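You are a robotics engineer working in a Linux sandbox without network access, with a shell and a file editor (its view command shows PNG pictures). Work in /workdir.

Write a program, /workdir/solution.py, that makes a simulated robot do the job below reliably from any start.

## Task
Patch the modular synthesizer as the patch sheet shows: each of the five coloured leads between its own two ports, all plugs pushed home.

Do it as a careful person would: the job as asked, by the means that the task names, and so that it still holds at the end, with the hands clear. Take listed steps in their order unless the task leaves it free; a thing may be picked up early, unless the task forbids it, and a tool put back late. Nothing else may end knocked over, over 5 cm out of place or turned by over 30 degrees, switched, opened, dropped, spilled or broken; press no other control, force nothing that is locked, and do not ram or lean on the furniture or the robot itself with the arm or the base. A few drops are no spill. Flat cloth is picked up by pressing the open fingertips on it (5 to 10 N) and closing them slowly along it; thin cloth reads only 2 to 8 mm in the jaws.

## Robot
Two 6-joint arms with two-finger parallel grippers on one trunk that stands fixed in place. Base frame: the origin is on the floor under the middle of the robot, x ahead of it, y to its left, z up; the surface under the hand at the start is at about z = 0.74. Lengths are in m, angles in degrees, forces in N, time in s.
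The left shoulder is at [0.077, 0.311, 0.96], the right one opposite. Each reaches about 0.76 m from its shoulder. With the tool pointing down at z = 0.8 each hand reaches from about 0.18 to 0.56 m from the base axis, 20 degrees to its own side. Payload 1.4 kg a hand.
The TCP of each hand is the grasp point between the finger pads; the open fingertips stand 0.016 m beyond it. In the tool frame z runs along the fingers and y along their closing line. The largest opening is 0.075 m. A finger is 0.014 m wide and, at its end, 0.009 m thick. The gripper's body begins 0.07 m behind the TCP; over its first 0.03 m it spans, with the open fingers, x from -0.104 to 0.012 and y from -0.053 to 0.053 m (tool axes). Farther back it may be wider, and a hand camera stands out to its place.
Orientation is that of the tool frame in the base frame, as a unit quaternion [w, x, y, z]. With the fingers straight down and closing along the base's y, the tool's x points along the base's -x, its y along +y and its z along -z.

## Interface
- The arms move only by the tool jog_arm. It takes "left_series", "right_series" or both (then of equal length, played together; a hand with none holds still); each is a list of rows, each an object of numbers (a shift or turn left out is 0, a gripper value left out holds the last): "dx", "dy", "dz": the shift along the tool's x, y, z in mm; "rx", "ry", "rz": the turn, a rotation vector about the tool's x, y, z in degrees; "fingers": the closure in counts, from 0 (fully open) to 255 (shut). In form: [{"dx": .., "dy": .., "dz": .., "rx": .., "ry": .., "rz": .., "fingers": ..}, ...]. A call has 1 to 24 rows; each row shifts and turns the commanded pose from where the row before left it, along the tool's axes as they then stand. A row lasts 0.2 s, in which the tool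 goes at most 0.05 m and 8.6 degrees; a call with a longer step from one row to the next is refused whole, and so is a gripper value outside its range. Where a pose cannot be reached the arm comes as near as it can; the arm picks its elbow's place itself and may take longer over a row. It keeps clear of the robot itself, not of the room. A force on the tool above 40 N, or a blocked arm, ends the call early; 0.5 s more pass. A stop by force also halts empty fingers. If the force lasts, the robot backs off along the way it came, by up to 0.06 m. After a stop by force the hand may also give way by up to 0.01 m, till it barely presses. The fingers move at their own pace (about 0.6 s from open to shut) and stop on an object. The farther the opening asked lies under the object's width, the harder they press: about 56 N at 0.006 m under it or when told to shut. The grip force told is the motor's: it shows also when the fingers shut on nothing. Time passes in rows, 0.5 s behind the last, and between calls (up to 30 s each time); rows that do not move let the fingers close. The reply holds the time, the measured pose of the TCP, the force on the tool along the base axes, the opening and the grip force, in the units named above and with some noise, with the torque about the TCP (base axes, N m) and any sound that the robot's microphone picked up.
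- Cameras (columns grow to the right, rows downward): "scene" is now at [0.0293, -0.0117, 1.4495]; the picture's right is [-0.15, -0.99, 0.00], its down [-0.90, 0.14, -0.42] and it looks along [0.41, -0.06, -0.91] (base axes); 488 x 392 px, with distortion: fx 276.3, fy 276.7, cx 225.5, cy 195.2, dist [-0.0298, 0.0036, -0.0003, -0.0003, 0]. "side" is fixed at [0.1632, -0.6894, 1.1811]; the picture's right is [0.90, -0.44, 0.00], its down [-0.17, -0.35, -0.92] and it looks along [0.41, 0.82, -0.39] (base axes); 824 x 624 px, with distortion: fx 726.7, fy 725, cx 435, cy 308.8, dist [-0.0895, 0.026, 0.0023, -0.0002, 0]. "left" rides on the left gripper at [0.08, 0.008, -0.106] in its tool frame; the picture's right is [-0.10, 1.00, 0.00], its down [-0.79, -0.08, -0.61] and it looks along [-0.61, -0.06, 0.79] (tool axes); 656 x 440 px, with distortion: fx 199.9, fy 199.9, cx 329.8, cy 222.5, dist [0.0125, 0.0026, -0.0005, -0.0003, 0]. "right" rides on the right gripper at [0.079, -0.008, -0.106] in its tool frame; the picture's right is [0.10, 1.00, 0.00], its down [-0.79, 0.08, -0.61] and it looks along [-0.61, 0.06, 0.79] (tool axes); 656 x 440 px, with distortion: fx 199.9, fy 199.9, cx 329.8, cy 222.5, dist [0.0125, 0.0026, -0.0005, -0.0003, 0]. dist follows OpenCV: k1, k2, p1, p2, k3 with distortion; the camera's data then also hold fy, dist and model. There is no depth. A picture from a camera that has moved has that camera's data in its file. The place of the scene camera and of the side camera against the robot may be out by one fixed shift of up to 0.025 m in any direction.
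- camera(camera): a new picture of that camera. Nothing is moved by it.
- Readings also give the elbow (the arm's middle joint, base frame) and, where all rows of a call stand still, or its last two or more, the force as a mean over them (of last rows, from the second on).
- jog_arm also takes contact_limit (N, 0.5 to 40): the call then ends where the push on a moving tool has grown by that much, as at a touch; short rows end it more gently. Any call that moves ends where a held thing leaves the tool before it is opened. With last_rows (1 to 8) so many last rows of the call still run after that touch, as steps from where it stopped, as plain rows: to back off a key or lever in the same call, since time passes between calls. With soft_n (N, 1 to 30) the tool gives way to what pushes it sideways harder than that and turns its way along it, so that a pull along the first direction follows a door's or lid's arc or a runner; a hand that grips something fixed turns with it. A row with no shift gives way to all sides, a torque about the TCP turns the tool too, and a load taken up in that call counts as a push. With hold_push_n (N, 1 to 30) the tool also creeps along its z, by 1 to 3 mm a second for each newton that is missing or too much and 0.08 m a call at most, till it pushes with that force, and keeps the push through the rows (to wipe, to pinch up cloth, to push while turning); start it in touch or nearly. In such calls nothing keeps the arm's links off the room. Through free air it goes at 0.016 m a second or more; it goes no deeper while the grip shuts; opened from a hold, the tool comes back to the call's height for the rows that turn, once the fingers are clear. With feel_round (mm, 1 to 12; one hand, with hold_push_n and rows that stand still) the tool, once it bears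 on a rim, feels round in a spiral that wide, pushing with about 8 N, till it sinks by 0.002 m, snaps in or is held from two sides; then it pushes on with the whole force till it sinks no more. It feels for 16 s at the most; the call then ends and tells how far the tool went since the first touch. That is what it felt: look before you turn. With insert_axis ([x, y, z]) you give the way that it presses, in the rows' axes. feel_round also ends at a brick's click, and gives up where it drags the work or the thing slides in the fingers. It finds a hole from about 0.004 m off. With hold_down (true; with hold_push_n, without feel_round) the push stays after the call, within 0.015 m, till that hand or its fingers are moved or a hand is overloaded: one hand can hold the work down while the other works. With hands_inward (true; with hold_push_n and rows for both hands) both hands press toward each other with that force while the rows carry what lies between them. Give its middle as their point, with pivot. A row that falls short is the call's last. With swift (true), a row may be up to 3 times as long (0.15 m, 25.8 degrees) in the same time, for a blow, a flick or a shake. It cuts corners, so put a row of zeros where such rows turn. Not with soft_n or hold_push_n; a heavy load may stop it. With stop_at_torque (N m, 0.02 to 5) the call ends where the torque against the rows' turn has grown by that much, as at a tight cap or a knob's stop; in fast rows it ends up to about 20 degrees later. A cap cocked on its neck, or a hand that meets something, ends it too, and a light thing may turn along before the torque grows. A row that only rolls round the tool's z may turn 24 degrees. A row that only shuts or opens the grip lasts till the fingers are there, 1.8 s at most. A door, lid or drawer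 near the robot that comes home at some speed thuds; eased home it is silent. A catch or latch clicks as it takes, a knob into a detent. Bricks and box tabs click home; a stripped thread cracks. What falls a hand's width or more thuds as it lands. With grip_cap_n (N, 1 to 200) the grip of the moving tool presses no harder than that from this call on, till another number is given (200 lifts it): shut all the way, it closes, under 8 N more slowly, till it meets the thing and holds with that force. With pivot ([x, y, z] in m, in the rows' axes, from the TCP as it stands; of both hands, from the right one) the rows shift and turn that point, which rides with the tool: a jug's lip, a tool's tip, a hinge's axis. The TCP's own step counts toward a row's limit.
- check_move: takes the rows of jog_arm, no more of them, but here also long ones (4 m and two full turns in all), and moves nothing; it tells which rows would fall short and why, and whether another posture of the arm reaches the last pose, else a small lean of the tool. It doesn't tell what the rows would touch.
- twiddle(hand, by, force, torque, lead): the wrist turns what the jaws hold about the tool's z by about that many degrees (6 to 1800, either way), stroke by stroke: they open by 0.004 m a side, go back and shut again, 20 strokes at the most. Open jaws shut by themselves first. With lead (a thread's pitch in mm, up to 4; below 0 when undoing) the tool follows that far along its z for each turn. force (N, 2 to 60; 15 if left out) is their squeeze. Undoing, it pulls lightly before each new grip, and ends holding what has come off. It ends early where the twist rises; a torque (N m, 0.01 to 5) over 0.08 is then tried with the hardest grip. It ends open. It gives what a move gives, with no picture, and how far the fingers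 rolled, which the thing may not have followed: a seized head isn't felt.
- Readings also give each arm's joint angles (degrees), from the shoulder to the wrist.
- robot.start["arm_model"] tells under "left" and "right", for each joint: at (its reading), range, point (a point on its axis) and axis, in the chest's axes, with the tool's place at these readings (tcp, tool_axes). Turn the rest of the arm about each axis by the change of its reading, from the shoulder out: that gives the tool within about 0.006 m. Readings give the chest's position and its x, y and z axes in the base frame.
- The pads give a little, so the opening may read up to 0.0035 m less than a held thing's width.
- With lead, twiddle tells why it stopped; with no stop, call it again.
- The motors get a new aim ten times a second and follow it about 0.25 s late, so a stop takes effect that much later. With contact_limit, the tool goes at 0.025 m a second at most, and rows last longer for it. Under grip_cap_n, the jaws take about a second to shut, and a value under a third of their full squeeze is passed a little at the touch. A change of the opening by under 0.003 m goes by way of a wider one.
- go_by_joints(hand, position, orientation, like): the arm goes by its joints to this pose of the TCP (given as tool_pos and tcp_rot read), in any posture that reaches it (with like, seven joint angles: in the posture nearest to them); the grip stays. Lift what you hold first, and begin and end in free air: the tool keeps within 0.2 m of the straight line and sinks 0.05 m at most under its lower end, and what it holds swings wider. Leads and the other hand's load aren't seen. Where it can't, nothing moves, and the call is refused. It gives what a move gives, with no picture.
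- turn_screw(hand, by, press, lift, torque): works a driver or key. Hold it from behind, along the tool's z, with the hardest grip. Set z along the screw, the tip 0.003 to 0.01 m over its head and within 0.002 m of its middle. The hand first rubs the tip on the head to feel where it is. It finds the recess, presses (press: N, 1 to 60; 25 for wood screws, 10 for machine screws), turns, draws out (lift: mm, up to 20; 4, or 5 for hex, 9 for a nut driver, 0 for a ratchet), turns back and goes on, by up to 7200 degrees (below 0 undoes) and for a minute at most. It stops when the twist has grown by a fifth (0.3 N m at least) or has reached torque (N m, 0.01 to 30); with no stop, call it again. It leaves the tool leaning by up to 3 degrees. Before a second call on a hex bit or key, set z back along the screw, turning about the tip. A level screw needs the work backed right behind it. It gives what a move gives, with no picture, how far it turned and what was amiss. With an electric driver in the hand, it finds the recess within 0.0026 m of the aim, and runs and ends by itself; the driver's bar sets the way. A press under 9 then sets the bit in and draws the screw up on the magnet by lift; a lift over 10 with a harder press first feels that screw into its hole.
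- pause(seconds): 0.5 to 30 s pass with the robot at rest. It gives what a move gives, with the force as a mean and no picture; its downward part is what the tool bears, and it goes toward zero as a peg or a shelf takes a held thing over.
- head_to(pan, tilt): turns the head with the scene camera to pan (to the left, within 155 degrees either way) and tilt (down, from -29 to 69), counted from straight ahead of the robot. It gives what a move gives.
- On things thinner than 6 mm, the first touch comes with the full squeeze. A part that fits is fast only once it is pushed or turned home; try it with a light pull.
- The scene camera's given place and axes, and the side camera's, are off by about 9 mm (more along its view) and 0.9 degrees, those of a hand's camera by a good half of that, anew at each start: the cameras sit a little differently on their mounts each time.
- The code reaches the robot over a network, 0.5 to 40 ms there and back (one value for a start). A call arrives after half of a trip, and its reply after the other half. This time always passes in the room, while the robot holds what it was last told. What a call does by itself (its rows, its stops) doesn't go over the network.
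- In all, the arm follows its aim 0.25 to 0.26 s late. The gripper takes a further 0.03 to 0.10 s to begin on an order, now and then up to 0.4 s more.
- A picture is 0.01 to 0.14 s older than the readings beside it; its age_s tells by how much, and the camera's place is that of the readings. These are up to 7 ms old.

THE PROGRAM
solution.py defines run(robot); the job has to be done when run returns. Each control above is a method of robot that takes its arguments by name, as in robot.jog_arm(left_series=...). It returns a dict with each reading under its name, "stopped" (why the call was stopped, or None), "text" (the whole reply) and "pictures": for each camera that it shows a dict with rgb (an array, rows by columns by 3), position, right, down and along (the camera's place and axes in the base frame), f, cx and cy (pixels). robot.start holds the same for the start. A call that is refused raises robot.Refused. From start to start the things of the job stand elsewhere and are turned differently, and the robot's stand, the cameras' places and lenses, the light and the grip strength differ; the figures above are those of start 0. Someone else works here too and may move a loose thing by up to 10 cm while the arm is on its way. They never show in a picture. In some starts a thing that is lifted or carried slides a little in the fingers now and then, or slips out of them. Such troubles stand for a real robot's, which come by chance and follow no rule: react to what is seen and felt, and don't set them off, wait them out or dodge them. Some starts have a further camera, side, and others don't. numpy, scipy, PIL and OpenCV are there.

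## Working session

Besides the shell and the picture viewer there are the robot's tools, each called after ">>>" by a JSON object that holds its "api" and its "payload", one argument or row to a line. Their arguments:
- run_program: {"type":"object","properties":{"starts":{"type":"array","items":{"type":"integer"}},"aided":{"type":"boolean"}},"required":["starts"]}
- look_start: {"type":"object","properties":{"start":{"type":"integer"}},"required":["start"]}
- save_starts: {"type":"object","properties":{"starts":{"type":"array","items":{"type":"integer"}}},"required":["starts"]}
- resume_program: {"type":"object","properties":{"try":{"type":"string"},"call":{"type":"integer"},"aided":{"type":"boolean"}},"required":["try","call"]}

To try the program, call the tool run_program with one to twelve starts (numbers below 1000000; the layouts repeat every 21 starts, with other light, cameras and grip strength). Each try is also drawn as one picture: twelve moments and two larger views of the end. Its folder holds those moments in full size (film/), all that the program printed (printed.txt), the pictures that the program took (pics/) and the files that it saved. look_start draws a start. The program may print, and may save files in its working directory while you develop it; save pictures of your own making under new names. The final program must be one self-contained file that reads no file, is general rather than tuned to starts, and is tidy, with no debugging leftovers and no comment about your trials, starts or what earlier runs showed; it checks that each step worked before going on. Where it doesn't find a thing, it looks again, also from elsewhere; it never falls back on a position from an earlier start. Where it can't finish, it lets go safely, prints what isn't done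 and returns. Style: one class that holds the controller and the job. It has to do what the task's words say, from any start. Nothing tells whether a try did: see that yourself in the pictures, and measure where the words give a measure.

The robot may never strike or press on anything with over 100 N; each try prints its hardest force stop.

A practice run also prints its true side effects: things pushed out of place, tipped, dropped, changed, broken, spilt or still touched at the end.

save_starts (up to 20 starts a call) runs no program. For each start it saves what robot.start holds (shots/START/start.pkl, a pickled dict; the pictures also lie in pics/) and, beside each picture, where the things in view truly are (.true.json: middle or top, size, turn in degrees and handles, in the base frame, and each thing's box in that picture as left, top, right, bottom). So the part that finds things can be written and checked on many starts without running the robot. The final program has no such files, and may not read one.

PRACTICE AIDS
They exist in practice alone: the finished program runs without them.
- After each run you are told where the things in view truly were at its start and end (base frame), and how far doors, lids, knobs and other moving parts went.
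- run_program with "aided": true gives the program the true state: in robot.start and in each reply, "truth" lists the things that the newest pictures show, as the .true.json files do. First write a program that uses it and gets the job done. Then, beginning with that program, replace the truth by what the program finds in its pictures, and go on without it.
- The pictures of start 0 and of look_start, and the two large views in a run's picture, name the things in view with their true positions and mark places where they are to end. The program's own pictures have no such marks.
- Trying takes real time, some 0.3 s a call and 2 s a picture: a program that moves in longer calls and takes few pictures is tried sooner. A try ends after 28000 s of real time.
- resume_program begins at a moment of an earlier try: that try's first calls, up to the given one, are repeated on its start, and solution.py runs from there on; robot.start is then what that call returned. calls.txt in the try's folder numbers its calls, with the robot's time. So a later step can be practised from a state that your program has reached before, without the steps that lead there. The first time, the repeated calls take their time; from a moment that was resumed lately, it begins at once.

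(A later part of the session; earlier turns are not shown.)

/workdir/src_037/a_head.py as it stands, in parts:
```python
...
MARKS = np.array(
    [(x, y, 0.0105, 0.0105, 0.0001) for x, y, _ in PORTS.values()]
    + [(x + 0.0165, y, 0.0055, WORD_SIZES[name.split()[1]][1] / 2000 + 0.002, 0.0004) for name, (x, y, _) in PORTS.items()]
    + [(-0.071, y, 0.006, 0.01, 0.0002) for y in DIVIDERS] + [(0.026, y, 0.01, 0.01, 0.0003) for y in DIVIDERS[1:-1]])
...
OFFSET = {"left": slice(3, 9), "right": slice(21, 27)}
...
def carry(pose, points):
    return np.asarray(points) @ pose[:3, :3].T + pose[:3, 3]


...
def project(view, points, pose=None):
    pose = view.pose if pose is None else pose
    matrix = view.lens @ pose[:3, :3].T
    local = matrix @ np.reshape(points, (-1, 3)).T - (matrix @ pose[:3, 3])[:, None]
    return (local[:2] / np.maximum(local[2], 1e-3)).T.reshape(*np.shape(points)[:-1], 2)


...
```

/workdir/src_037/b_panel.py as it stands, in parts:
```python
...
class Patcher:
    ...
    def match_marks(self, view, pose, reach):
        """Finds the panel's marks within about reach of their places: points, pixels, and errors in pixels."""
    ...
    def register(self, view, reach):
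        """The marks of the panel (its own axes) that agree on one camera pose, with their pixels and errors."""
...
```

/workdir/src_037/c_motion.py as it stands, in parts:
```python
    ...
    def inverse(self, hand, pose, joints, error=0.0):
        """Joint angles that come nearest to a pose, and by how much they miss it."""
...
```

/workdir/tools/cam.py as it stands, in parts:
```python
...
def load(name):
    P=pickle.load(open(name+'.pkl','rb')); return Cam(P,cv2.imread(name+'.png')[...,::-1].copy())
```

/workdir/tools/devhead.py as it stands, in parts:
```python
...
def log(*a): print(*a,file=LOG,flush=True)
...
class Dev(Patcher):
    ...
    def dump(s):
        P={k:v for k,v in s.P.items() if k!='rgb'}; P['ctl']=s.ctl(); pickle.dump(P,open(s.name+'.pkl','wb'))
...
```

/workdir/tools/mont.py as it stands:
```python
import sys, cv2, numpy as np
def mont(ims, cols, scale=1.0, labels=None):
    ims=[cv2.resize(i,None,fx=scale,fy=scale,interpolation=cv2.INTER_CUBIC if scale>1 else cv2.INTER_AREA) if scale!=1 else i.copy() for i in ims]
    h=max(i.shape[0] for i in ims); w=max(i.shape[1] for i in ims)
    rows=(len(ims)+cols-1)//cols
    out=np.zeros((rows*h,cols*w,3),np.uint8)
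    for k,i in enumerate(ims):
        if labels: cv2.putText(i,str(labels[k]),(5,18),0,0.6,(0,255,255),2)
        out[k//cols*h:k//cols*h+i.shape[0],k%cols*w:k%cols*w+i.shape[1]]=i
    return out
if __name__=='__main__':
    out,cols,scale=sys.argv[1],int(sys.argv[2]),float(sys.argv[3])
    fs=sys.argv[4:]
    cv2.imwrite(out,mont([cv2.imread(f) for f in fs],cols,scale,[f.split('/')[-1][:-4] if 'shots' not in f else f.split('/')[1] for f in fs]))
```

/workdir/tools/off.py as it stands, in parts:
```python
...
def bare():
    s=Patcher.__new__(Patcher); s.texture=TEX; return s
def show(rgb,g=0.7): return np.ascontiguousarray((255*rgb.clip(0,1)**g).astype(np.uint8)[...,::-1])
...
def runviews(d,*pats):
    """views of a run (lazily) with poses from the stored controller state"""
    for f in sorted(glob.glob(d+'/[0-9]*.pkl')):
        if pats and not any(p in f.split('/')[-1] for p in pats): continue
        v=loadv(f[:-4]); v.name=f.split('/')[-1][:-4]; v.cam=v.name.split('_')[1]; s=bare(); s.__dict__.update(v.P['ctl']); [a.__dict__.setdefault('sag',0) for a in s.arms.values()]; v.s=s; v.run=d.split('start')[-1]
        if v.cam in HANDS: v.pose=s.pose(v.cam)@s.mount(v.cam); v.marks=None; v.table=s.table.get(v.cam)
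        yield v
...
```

View /workdir/v/a.png

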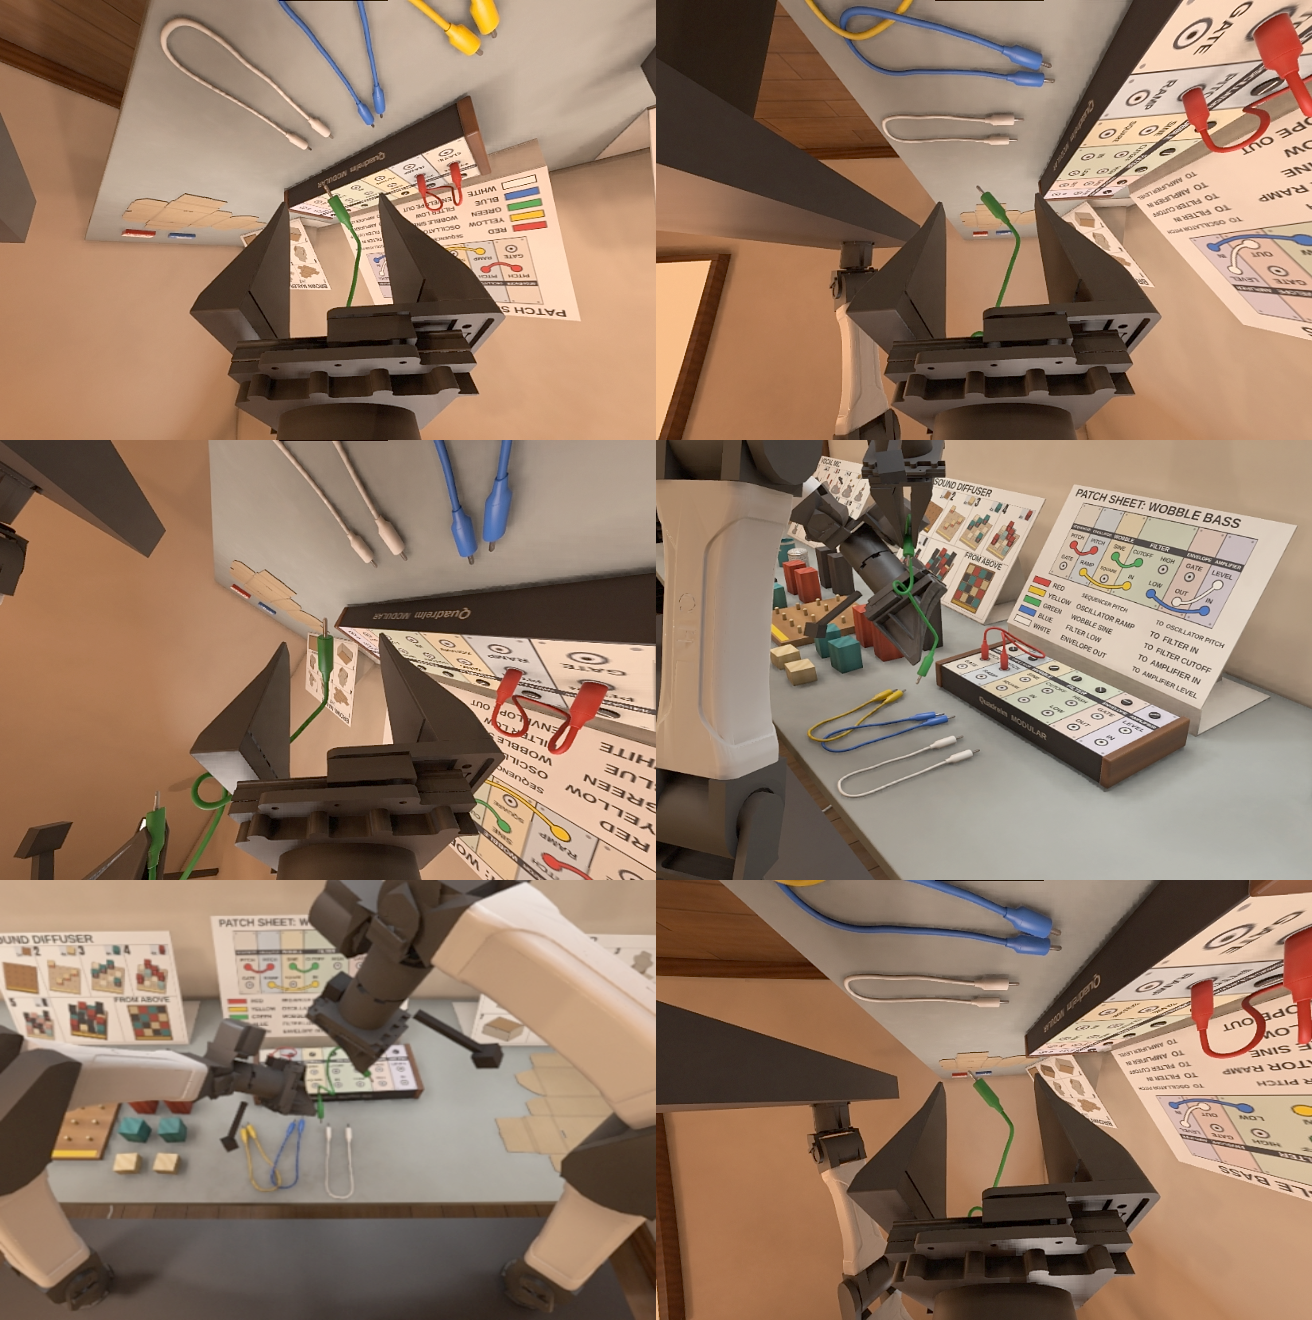

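```bash
cd /workdir; grep -n "" runs/037_start92/log.txt | sed -n '/028_left_107/,/034_right/p' | cut -c1-150 | head -30; echo; sed -n '/hole left True 6/,/065_right/p' runs/037_start85/log.txt | cut -c1-260; echo; cat runs/037*/log.txt runs/036*/log.txt | grep "^grasp" | awk '{print}' | sed 's/\[ */[/' | python -c "
import sys,re,numpy as np
R=[]
for l in sys.stdin:
    v=re.findall(r'-?\d+\.?\d*',l); v=list(map(float,v)); R.append(v)
R=np.array(R); C=R[(R[:,4]>40)&(R[:,4]<80)]
print(len(C),np.percentile(C[:,1],[0,1,5,25,50,75,95,99,100]).round(1),np.percentile(C[:,3],[0,1,5,25,50,75,95,99,100]).round(1))
"; grep -h SETBACK runs/037*/log.txt | cut -d' ' -f3- | sort | uniq -c
```

```text
89:  look 028_left_107 33 3.9 [-1.7 -1.6 -0.5]
90:hanging 028_left_107 0.45 [ 1. -1. 50.] err [ 0.4 -0.3  1.5] tilt 2/2
91:  look 029_left_109 33 2.8 [ 0.7  0.9 -1.4]
92:refind 029_left_109 [0.37] moved 2.0 err [-0.9  0.   0.4] tilt 2/2
93:  settle left [ 0.9  3.2 -5.3] -> [-3.1  1.6 -7.1] 4
94:grasp left 0.0095 [-4.5  0.  12.1] 58.8
95:== advance green 114 190.1
96:== advance green 118 210.8
97:  look 030_right_122 17 1.7 [ 0.6  0.1 -0.5]
98:  look 031_right_124 33 2.2 [ 0.8 -1.  -1.1]
99:hanging 031_right_124 0.55 [ 12. -10.  31.] err [-0.2  0.4  0.2] tilt 3/3
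100:  look 032_right_126 19 1.7 [ 1.2 -1.3 -0.3]
101:refind 032_right_126 [0.62] moved 1.7 err [-1.3  0.1  0.4] tilt 3/3
102:  settle right [ 0.5 -1.6 -1.5] -> [0.1 1.1 0.6] 2
103:grasp right 0.0095 [ 4.4 -0.  12.5] 61.1
104:== advance green 129 227.9
105:  look 033_left_132 37 5.1 [-0.5  1.3 -0.1]
106:  look 034_right_133 36 0.5 [ 0.2 -0.6 -0.5]

hole left True 6
  > 266 heard: snap
  press 18 [ -2.7  -2.4 -18.9]
  press 4 [  1.   -1.5 -13.8]
  press 0 [  0.9   0.9 -12.8]
  STOP 270 stopped in row 7 (left hand): the force on the tool passed its limit at 40 N (the readings are from after the stop); the commanded pose is now the mea
SETBACK 270 an arm was stopped on its way
== advance yellow 278 420.9
  look 061_right_280 None -1.0 [0. 0. 0.]
  look 062_scene_281 6 0.3 [-1.9  1.6  0.1]
refind 062_scene_281 [0.58] moved 0.3 err [ 0.2 -0.6 -0.1] tilt 0/1
held right [ 2.3  0.2 12.8] 60.2
SETBACK 281 the yellow plug or the panel has shifted
  > 285 left hand out of reach, approached as far as the arm can: row 4 (row 4: the arm would meet the robot's body; short by 0.004 m and 
  > 286 left hand out of reach, approached as far as the arm can: row 1 (row 1: the arm would meet the robot's body; short by 0.029 m and 
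== advance yellow 288 429.0
  look 065_right_290 20 4.6 [ 0.5  0.5 -1.5]

262 [-6.3 -3.4 -0.6  2.6  3.3  3.9  5.   7.4 10.5] [ 9.7 10.9 11.7 12.3 12.8 13.2 13.8 14.5 15.1]
      1 an arm was stopped on its way
      1 the left hand lost its plug
     10 the left hand missed the plug
      1 the panel is not where it was
      2 the right hand missed the plug
      1 the yellow plug or the panel has shifted
```

```bash
cd /workdir; cat > v/m.py <<'E'
import cv2,numpy as np,glob,sys
sys.path.insert(0,'/workdir/tools')
from mont import mont
d='/workdir/runs/'+sys.argv[1]+'/'
fs=sum([sorted(glob.glob(d+p+'*.png')) for p in sys.argv[2:]],[])
ims=[cv2.resize(cv2.imread(f),(600,420),interpolation=cv2.INTER_AREA) for f in fs]
ims=[i[::-1,::-1].copy() if '_left_' in f or '_right_' in f else i for i,f in zip(ims,fs)]
im=mont(ims,2 if len(ims)<5 else 3,1 if len(ims)<5 else 0.85,[f.split('/')[-1][:-4] for f in fs])
cv2.imwrite('/workdir/v/a.png',(255*(im/255)**0.7).astype(np.uint8))
E
python v/m.py 037_start85 055 056 058 059 060 061 ; sed -n 262,290p runs/037_start85/calls.txt | cut -c1-150; python - <<'E'
import pickle,numpy as np
for n in ('058_left_222','059_side_setback','061_right_280','065_right_290'):
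    try:
        P=pickle.load(open('/workdir/runs/037_start85/'+n+'.pkl','rb')); T=P['synth_true']; print(n,T[:2,3],np.degrees(np.arctan2(T[1,0],T[0,0])))
    except Exception as e: print(e)
E
```

```text
262 404.2 s jog_arm
263 405.5 s jog_arm
264 406.3 s jog_arm
265 407.2 s jog_arm
266 408.8 s jog_arm
267 409.9 s jog_arm
268 410.7 s jog_arm
269 412.0 s jog_arm
270 414.1 s jog_arm
271 414.2 s camera
272 414.3 s camera
273 415.1 s jog_arm
274 417.1 s jog_arm
275 418.4 s jog_arm
276 419.2 s go_by_joints
277 420.1 s jog_arm
278 420.9 s go_by_joints
279 422.9 s jog_arm
280 422.9 s camera
281 423.0 s camera
282 424.2 s camera
283 424.4 s camera
284 425.2 s jog_arm
285 426.6 s jog_arm
286 427.4 s jog_arm
287 428.2 s jog_arm
288 429.0 s go_by_joints
289 430.1 s jog_arm
290 430.2 s camera
058_left_222 [0.556 0.048] 4.0
059_side_setback [0.493 0.067] 17.0
061_right_280 [0.493 0.067] 17.0
065_right_290 [0.493 0.067] 17.0
```

View /workdir/v/a.png

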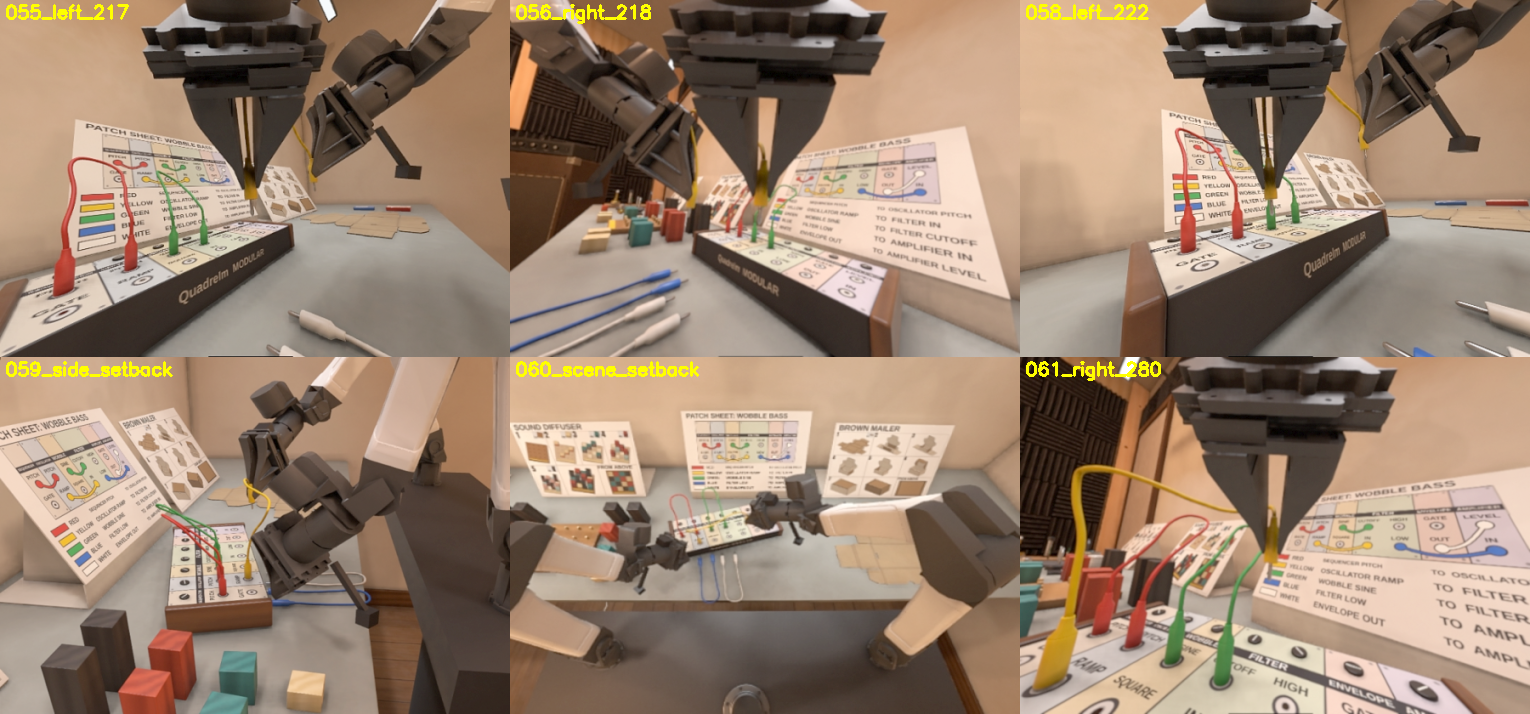

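```bash
cd /workdir; for s in 85 90 97 104; do echo "# $s"; grep -v "look\|press\|peck" runs/037_start$s/log.txt | grep -B7 -A3 "SETBACK.*\(lost\|missed\|not where\)" | cut -c1-130 | tr '\n' '|' | tr -s ' '; echo; done
```

```text
# 85
lying 095_left_464 [('[-0.9 0.6 -0.5] tilt 90/90', 0.76), ('[-0.9 1. -0.5] tilt 90/90', 0.76)]|lying 096_right_465 []|chosen left 0 0.044 8 0.37 [365. 104.] 10|refind 097_left_468 [0.73] moved 0.5 err [-0.5 0.3 -0.5] tilt 90/90| settle left [ 8.2 -5.6 5.4] -> [ 0.7 -0.7 -1. ] 3|grasp left 0.0023 [-31.1 0. 22.9] -79.2|== advance blue 474 671.3|SETBACK 476 the left hand lost its plug| > 479 heard: thud|== advance blue 485 684.9|lying 100_left_487 [('[-1.3 0.7 -1.5] tilt 90/94', 0.72), ('[-1.1 -0.2 -0.5] tilt 90/87', 0.74)]|
# 90
== advance green 122 187.6|== advance green 126 207.8|hanging 030_right_132 0.27 [ -4. -36. -4.] err [-11.6 -9.5 10.1] tilt 17/7|hanging 031_right_134 0.38 [ 6. -30. -5.] err [ -2.4 -21.2 11. ] tilt 12/4|hanging 032_right_136 0.43 [ 8. -10. -14.] err [-0.9 -1.6 2.1] tilt 7/4|refind 033_right_138 [0.49] moved 2.8 err [-2.9 1.8 0.5] tilt 6/4| settle right [-1.6 -4.6 4.4] -> [-5.5 -5.1 -8. ] 4|SETBACK 143 the right hand missed the plug|== advance green 151 238.2|hanging 037_right_157 0.5 [ 8. -3. -14.] err [-0.5 -1.2 2. ] tilt 4/4|refind 038_right_159 [0.5] moved 2.5 err [-1.5 2. 1.1] tilt 5/4|
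# 97
 settle left [ 0.4 -2.4 -1.6] -> [ 1.3 -2.5 -1.6] 4|grasp left 0.0091 [3.7 0. 9.8] 61.7|== advance green 115 181.7|== advance green 119 202.2|hanging 031_right_125 0.53 [ 4. -11. -14.] err [-0.9 -0.2 1.2] tilt 4/4|refind 032_right_127 [0.45] moved 2.0 err [-0.4 2.2 2.3] tilt 4/4| settle right [-1.7 -3.7 -0.5] -> [-3.6 -3.1 -3.7] 4|SETBACK 132 the right hand missed the plug|== advance green 140 226.4|hanging 036_right_146 0.55 [ 7. 0. -13.] err [-0.8 -0.5 1.2] tilt 5/4|refind 037_right_148 [0.39] moved 1.8 err [-1.8 1.8 1.5] tilt 5/4|
# 104
refind 019_left_60 [0.46] moved 0.8 err [-2. -1. -0.2] tilt 0/1|held left [ 4.7 -0.3 12.4] 59.8| settle left [-2.5 -1.5 -2.3] -> [ 0.3 -0.3 -0.5] 3|hole left True 1| > 67 heard: snap|plugged red left|== advance red 71 116.0|SETBACK 74 the panel is not where it was|== advance red 82 125.2|refind 024_right_84 [0.63] moved 0.2 err [ 1.9 -0.6 0.3] tilt 1/2|held right [ 3.7 0.5 14.6] 64.1|
```

```bash
cd /workdir; cat > v/t2.py <<'E'
exec(open('/workdir/tools/off.py').read())
for d,p,h in (('037_start90','033_right','right'),('037_start97','032_right','right'),('037_start92','029_left','left'),('037_start85','081_left','left')):
    for v in runviews('/workdir/runs/'+d,p):
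        s=v.s; a=s.arms[h]
        print(d,'stance',a.stance.round(3),'joints',np.degrees(a.joints).round(1),'cmd',np.degrees(s.inverse(h,a.command,a.joints)[0]).round(1),'off',np.degrees(s.state[OFFSET[h]]).round(1))
print(np.degrees(a.limits).T)
E
timeout 300 python v/t2.py; sed -n '/033_right_138/,/SETBACK/p' runs/037_start90/log.txt | cut -c1-200; sed -n '/032_right_127/,/SETBACK/p' runs/037_start97/log.txt | cut -c1-200; sed -n '/plugged red left/,/024_right/p' runs/037_start104/log.txt | cut -c1-200; python v/m.py 037_start90 033 034 035; cp v/a.png v/b.png; python v/m.py 037_start97 032 033 034; python -c "
import cv2,numpy as np
cv2.imwrite('/workdir/v/a.png',np.hstack([cv2.imread('/workdir/v/b.png'),cv2.imread('/workdir/v/a.png')])[::1,::1] if 0 else cv2.resize(np.hstack([cv2.imread('/workdir/v/b.png'),cv2.imread('/workdir/v/a.png')]),None,fx=.7,fy=.7,interpolation=cv2.INTER_AREA))"
```

```text
037_start90 stance [ 0.37   0.003  0.814 52.    58.104  0.   ] joints [ 40.3  23.4 140.  -39.3  81.2  -3.5] cmd [ 40.8  24.8 139.7 -41.7  82.1  -3. ] off [ 0.7 -0.6  0.1 -0.9 -1.3 -2.5]
037_start97 stance [ 0.366  0.002  0.814 52.    60.264  0.   ] joints [ 41.2  24.7 142.3 -45.9  82.4  -8.1] cmd [ 41.6  25.4 142.  -47.4  83.3  -8.3] off [-0.  -0.4 -0.1 -0.4 -2.6  3.1]
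037_start92 stance [  0.368  -0.007   0.915 -52.     59.851   0.   ] joints [ 43.3   5.8 133.9 -20.8  81.7  -4.5] cmd [ 43.4   5.4 133.7 -21.3  81.8  -5. ] off [-1.4 -0.2  0.3  1.7 -0.3 -0.2]
037_start85 stance [  0.369  -0.015   0.817 -52.     61.705   0.   ] joints [ 44.1  25.4 140.2 -49.5  84.9  -5.6] cmd [ 44.3  26.6 139.7 -49.9  85.1  -5.2] off [-1.3 -0.5  0.5  1.4 -3.1  1. ]
[[-148.  -88.    2.  -88.    2. -118.]
 [ 173.  118.  175.   88.  178.  118.]]
  look 033_right_138 None -1.0 [0. 0. 0.]
refind 033_right_138 [0.49] moved 2.8 err [-2.9  1.8  0.5] tilt 6/4
  settle right [-1.6 -4.6  4.4] -> [-5.5 -5.1 -8. ] 4
SETBACK 143 the right hand missed the plug
  look 032_right_127 None -1.0 [0. 0. 0.]
refind 032_right_127 [0.45] moved 2.0 err [-0.4  2.2  2.3] tilt 4/4
  settle right [-1.7 -3.7 -0.5] -> [-3.6 -3.1 -3.7] 4
SETBACK 132 the right hand missed the plug
plugged red left
== advance red 71 116.0
  look 020_right_73 None -1.0 [0. 0. 0.]
  look 021_scene_74 None -1.0 [0. 0. 0.]
SETBACK 74 the panel is not where it was
== advance red 82 125.2
  look 024_right_84 8 1.9 [ 6.5 -3.  -1.6]
```

View /workdir/v/a.png

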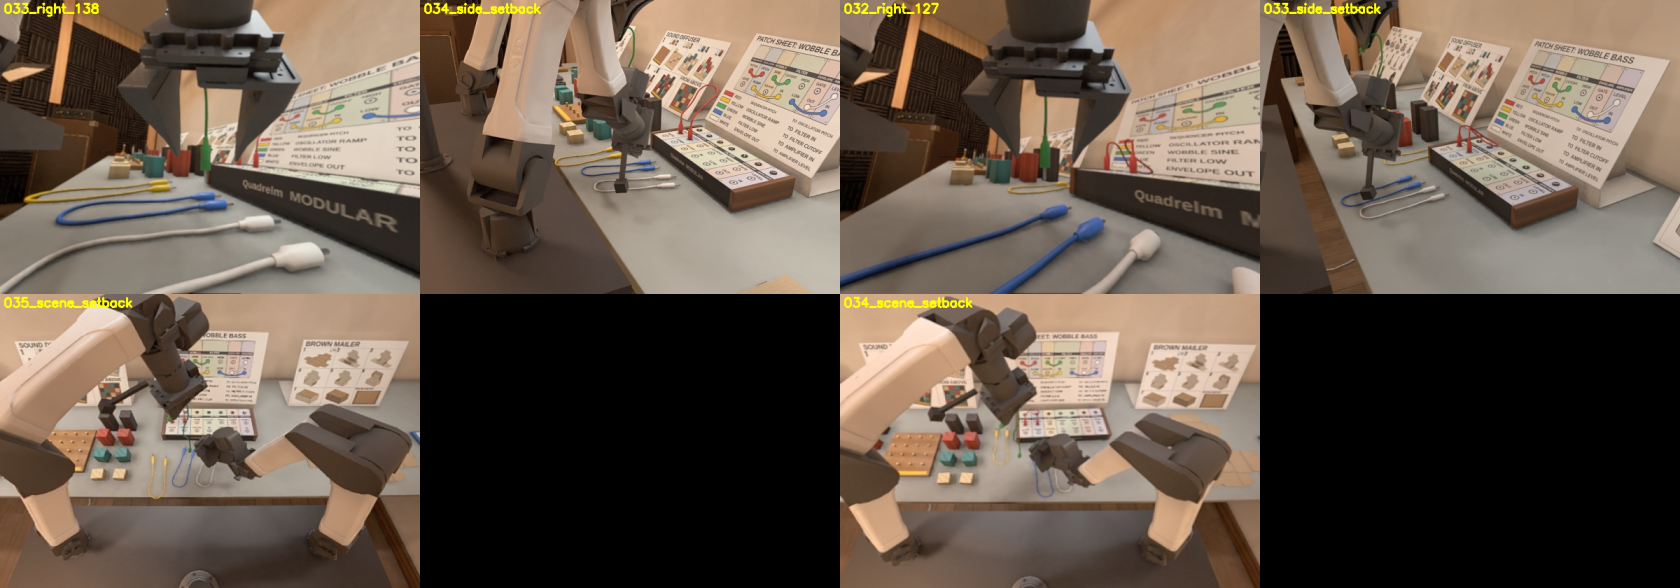

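```bash
cd /workdir; grep -rh "joints allow" runs/01*/log.txt runs/02*/log.txt runs/0[01]*/printed.txt 2>/dev/null | cut -c1-220 | head -3; cat > v/t2.py <<'E'
exec(open('/workdir/tools/off.py').read())
for d,h,lo,hi in (('037_start90','right',14,42),('037_start92','left',22,36)):
    for f in sorted(glob.glob('/workdir/runs/'+d+'/[0-9]*.pkl'))[lo:hi]:
        if h not in f: continue
        s=bare(); s.__dict__.update(pickle.load(open(f,'rb'))['ctl']); a=s.arms[h]
        print(f.split('/')[-1][:-4],a.stance[:5].round(2),'lag',np.degrees(s.inverse(h,a.command,a.joints)[0]-a.joints).round(1),'F',a.force.round())
E
timeout 300 python v/t2.py
```

```text
right joints allow a turn about the tool's z of: [80.0, -160.0]
['stopped', 'text', 'time', 'left_tool_pos', 'left_tcp_rot', 'left_force', 'left_mean force', 'left_moment', 'left_width', 'left_grasp_force', 'left_joint angles', 'left_elbow', 'right_tool_pos', 'right_tcp_rot', 'right_
014_right_47 [ 0.3  -0.03  0.9  35.   40.  ] lag [ 0.3  0.5 -0.6  0.5  0.   0.5] F [-2. -2. -1.]
015_right_49 [ 0.37  0.01  0.83 52.   58.31] lag [ 0.1  0.5 -0.3  0.1 -0.2  0.2] F [-2. -2.  1.]
017_right_55 [ 0.39 -0.08  0.89 42.   60.  ] lag [ 0.3  0.4 -0.8  0.   0.3  0.2] F [ 1. -1.  0.]
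020_right_71 [ 0.53  0.05  0.89 32.   61.8 ] lag [ 0.3  0.5 -0.4 -0.5  0.1  0.1] F [-6. -6.  1.]
021_right_73 [ 0.53  0.05  0.85 32.   61.83] lag [ 0.2  0.4  0.1 -1.  -0.1  0.1] F [1. 0. 2.]
024_right_101 [ 0.33 -0.15  0.97 -0.    0.  ] lag [-0.4 -1.3  2.  -1.9 -0.6  0.2] F [-7. -3. -4.]
025_right_104 [ 0.38 -0.26  0.85 -6.71 20.  ] lag [-0.3 -0.3  1.8 -2.5 -0.6  0.1] F [0. 0. 2.]
029_right_130 [ 0.36 -0.05  0.87 80.   55.  ] lag [ 0.4  0.2  0.9 -3.3 -0.2  0.4] F [-2. -1.  3.]
030_right_132 [ 0.3  -0.03  0.9  35.   40.  ] lag [ 0.6 -0.   0.8 -1.9  0.8  0.4] F [-4. -5. -1.]
031_right_134 [ 0.36 -0.06  0.9  85.   40.  ] lag [-0.1 -0.5  1.1 -2.  -0.1  0. ] F [-6. -1. -1.]
032_right_136 [ 0.32 -0.03  0.88 42.   52.  ] lag [ 0.6  0.1  1.1 -3.   0.9  0.5] F [ 1. -2. -1.]
033_right_138 [ 0.37  0.    0.81 52.   58.1 ] lag [ 0.6  1.4 -0.3 -2.4  0.9  0.5] F [-2. -3.  1.]
036_right_155 [ 0.36 -0.05  0.87 80.   55.  ] lag [-0.2  0.7 -0.6  0.4 -0.3 -0.4] F [-3. -1. -2.]
037_right_157 [ 0.3  -0.03  0.9  35.   40.  ] lag [ 0.3  0.4 -0.4  0.5  0.4  0.4] F [-2. -4. -0.]
038_right_159 [ 0.37  0.01  0.81 52.   59.32] lag [ 0.   0.1 -0.3  0.4 -0.1 -0. ] F [-3. -2.  2.]
040_right_165 [ 0.39 -0.08  0.89 42.   60.  ] lag [ 0.3  0.3 -0.4 -0.4  0.   0.1] F [-0. -1.  2.]
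023_left_88 [0.33 0.15 0.97 0.   0.  ] lag [-0.2 -1.   0.3 -0.5 -0.3 -0.2] F [-4.  1. -1.]
026_left_103 [  0.36   0.05   0.9  -80.    55.  ] lag [ 0.2 -0.7  0.3 -1.  -0.3 -0.7] F [-4.  2. -1.]
027_left_105 [  0.31   0.03   0.94 -35.    40.  ] lag [ 0.6 -1.   0.4 -0.2  1.  -0.1] F [1. 1. 1.]
028_left_107 [  0.37   0.07   0.94 -85.    40.  ] lag [ 0.  -1.   0.1  0.4  0.2 -1. ] F [-8.  1. -2.]
029_left_109 [  0.37  -0.01   0.92 -52.    59.85] lag [ 0.  -0.3 -0.2 -0.5  0.1 -0.5] F [-3.  5. -1.]
033_left_132 [  0.39   0.08   0.89 -42.    60.  ] lag [ 0.3 -0.9  0.  -1.1  0.3 -0.4] F [ 0.  2. -1.]
035_left_140 [  0.36   0.05   0.87 -80.    55.  ] lag [ 0.2 -0.9 -0.1  0.9 -0.3 -0.9] F [-2.  2. -4.]
```

```bash
cd /workdir; cat > v/t3.py <<'E'
exec(open('/workdir/tools/off.py').read())
ims=[]
for v in runviews('/workdir/runs/037_start104','020_right','024_right','025_right'):
    s=v.s
    pts,px,er=s.match_marks(v,v.pose,0.012); m=s.register(v,0.012)
    print(v.name,s.arms['right'].stance.round(3),len(pts),m and len(m.points),np.degrees(s.arms['right'].joints).round())
    im=show(v.rgb)
    for x,y,*_ in MARKS: cv2.circle(im,tuple(map(int,project(v,carry(s.synth,(x,y,0))).clip(-999,999))),2,(0,255,0),-1)
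    for p in px: cv2.circle(im,tuple(map(int,p)),3,(255,0,255),1)
    ims.append(cv2.resize(im[::-1,::-1][150:],None,fx=1.4,fy=1.4))
cv2.imwrite('/workdir/v/a.png',np.vstack(ims))
E
timeout 300 python v/t3.py; cat runs/03[67]*/log.txt | grep -B1 "^refind.*" | grep "look" | awk '{print $3}' | sort -n | uniq -c | head -20 | tr '\n' ' '
```

```text
020_right_73 [ 0.536  0.226  0.895 32.    64.154  0.   ] 5 None [ 50.  70.  34.  11. 108.   8.]
024_right_84 [ 0.536  0.225  0.895 32.    64.154  0.   ] 8 8 [ 50.  69.  38.  10. 108.   8.]
025_right_86 [ 0.531  0.227  0.855 32.    64.145  0.   ] 15 15 [ 51.  69.  45.   2. 108.   8.]
    114 None       4 6       1 7       6 8      11 9      12 10       9 11      11 12      18 13      22 14      22 15      51 16      65 17      85 18      34 19      36 20      17 21      39 22      32 23      26 24 
```

View /workdir/v/a.png

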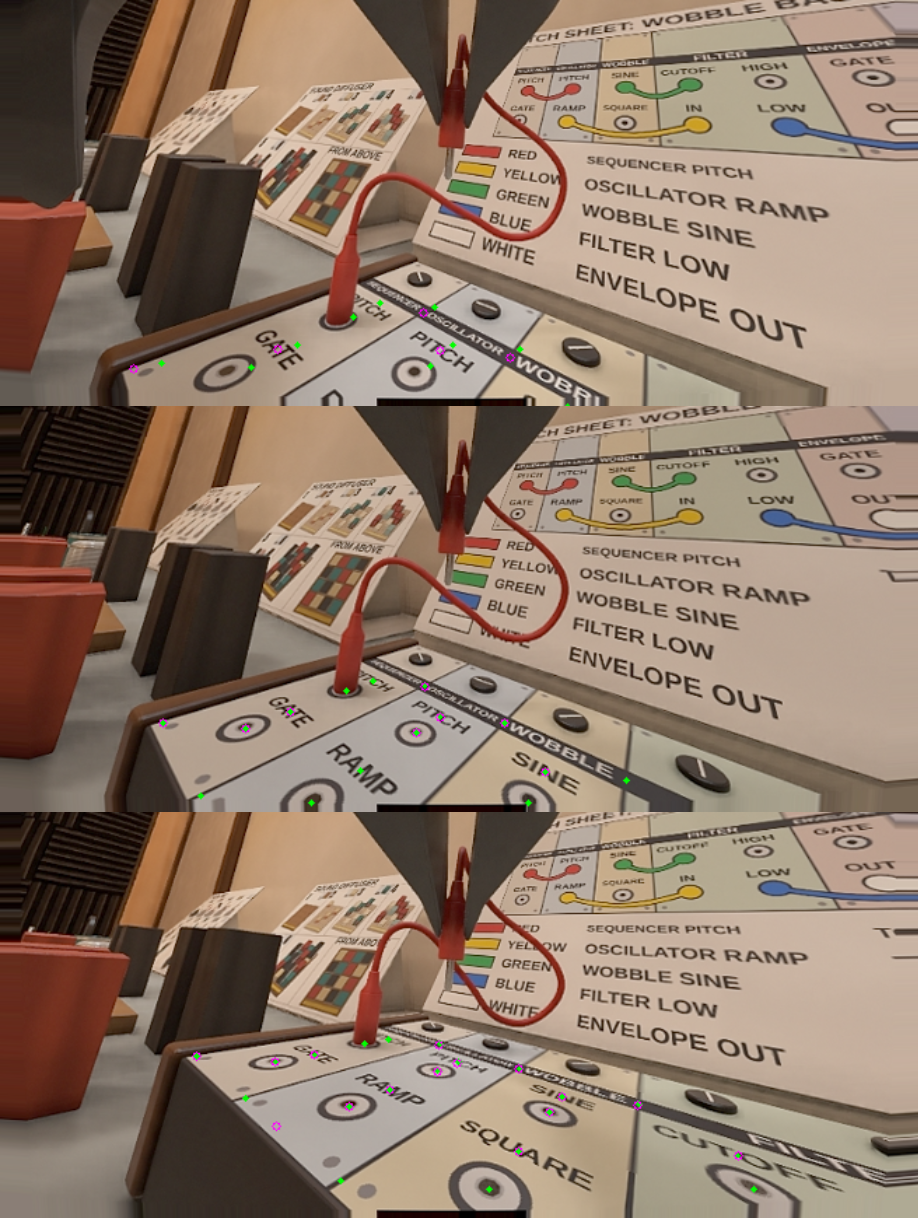

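```bash
cd /workdir; python - <<'E'
import cv2,numpy as np
d='/workdir/runs/037_start85/'
def c(n,x0,y0,w=260,h=300,z=2.2,flip=True):
    im=cv2.imread(d+n+'.png'); im=im[::-1,::-1] if flip else im
    im=cv2.resize(im[y0:y0+h,x0:x0+w].copy(),None,fx=z,fy=z,interpolation=cv2.INTER_CUBIC)
    return (255*(im/255)**0.55).astype(np.uint8)
import glob
print([f.split('/')[-1] for f in sorted(glob.glob(d+'05[2-8]*.png'))])
cv2.imwrite('/workdir/v/a.png',np.vstack([np.hstack([c('055_left_217',200,0),c('056_right_218',60,0),c('054_left_211',200,0)]),np.hstack([c('057_left_220',220,0),c('058_left_222',220,0),c('053_left_209',200,0)])]))
E
```

```text
['052_left_207.png', '053_left_209.png', '054_left_211.png', '055_left_217.png', '056_right_218.png', '057_left_220.png', '058_left_222.png']
```

View /workdir/v/a.png

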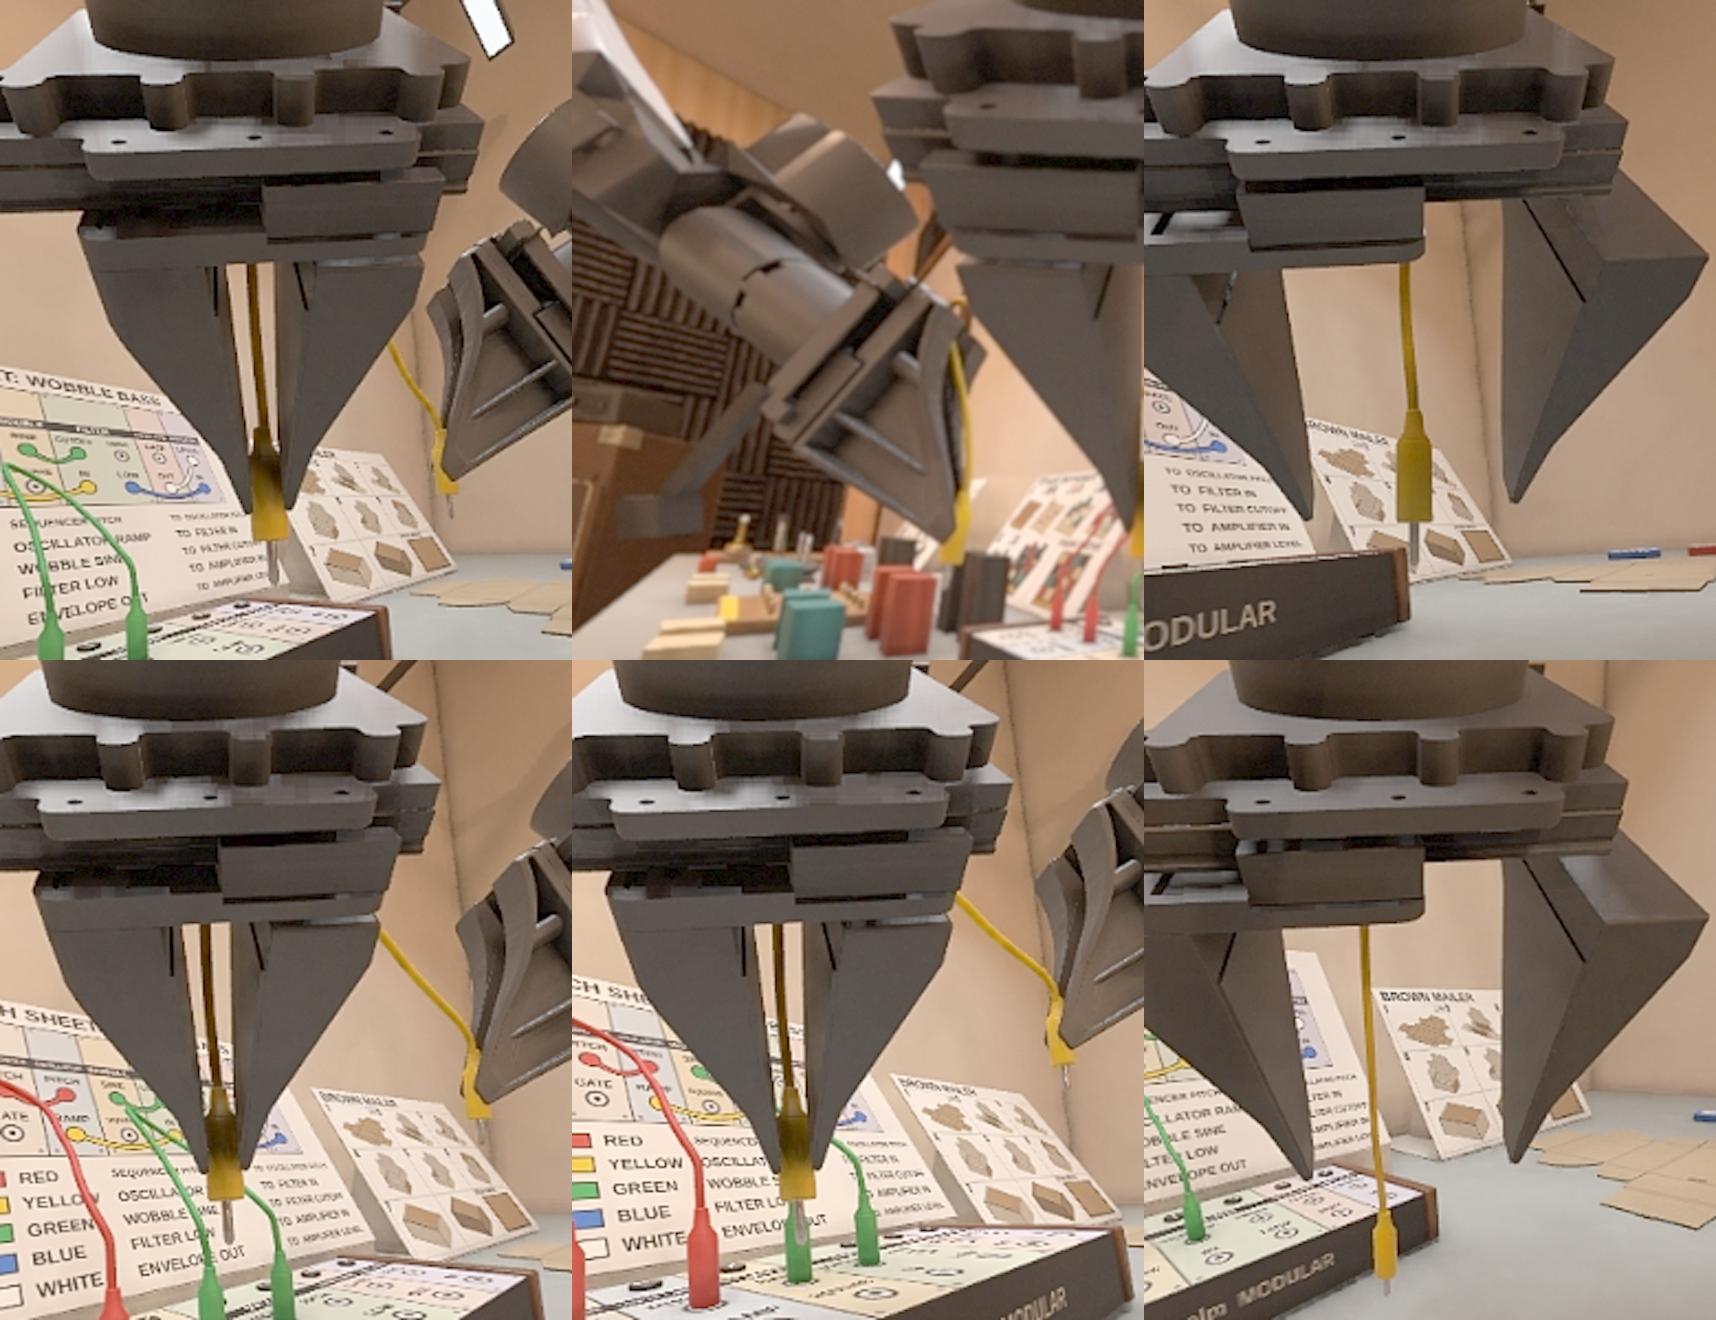

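```bash
cd /workdir; cat > v/t4.py <<'E'
import glob,re,cv2,numpy as np,pickle
rows=[];items=[]
for d in sorted(glob.glob('/workdir/runs/037*'))+sorted(glob.glob('/workdir/runs/036*')):
    L=open(d+'/log.txt').read().split('\n'); col=None
    for i,l in enumerate(L):
        if l.startswith('== advance'): col=l.split()[2]
        m=re.match(r'  look (\d+_left_\d+)',l)
        if m and i+3<len(L) and re.match(r'  look (\d+_right_\d+)',L[i+1]) and L[i+2].startswith('refind') and L[i+3].startswith('held left'):
            items.append((d,col,m.group(1),re.match(r'  look (\d+_right_\d+)',L[i+1]).group(1)))
pickle.dump(items,open('/workdir/v/insp.pkl','wb')); print(len(items))
ims=[]
for d,col,a,b in items:
    cs=[]
    for n in (a,b):
        im=cv2.imread(f'{d}/{n}.png')[::-1,::-1]; P=pickle.load(open(f'{d}/{n}.pkl','rb'))
        cx=int(655-P['cx']+(-7 if 'left' in n else 7)*0); cy=int(439-P['cy'])
        cs.append((255*(im[cy-105:cy+20,cx-26:cx+26]/255)**.6).astype(np.uint8))
    c=np.ascontiguousarray(np.hstack(cs+[np.zeros((125,3,3),np.uint8)])); cv2.putText(c,d.split('start')[1]+col[0],(2,122),0,.4,(0,255,255),1); ims.append(c)
while len(ims)%15: ims.append(np.zeros_like(ims[0]))
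cv2.imwrite('/workdir/v/a.png',np.vstack([np.hstack(ims[i:i+15]) for i in range(0,len(ims),15)]))
E
timeout 400 python v/t4.py 2>&1 | tail -3
```

```text
112
```

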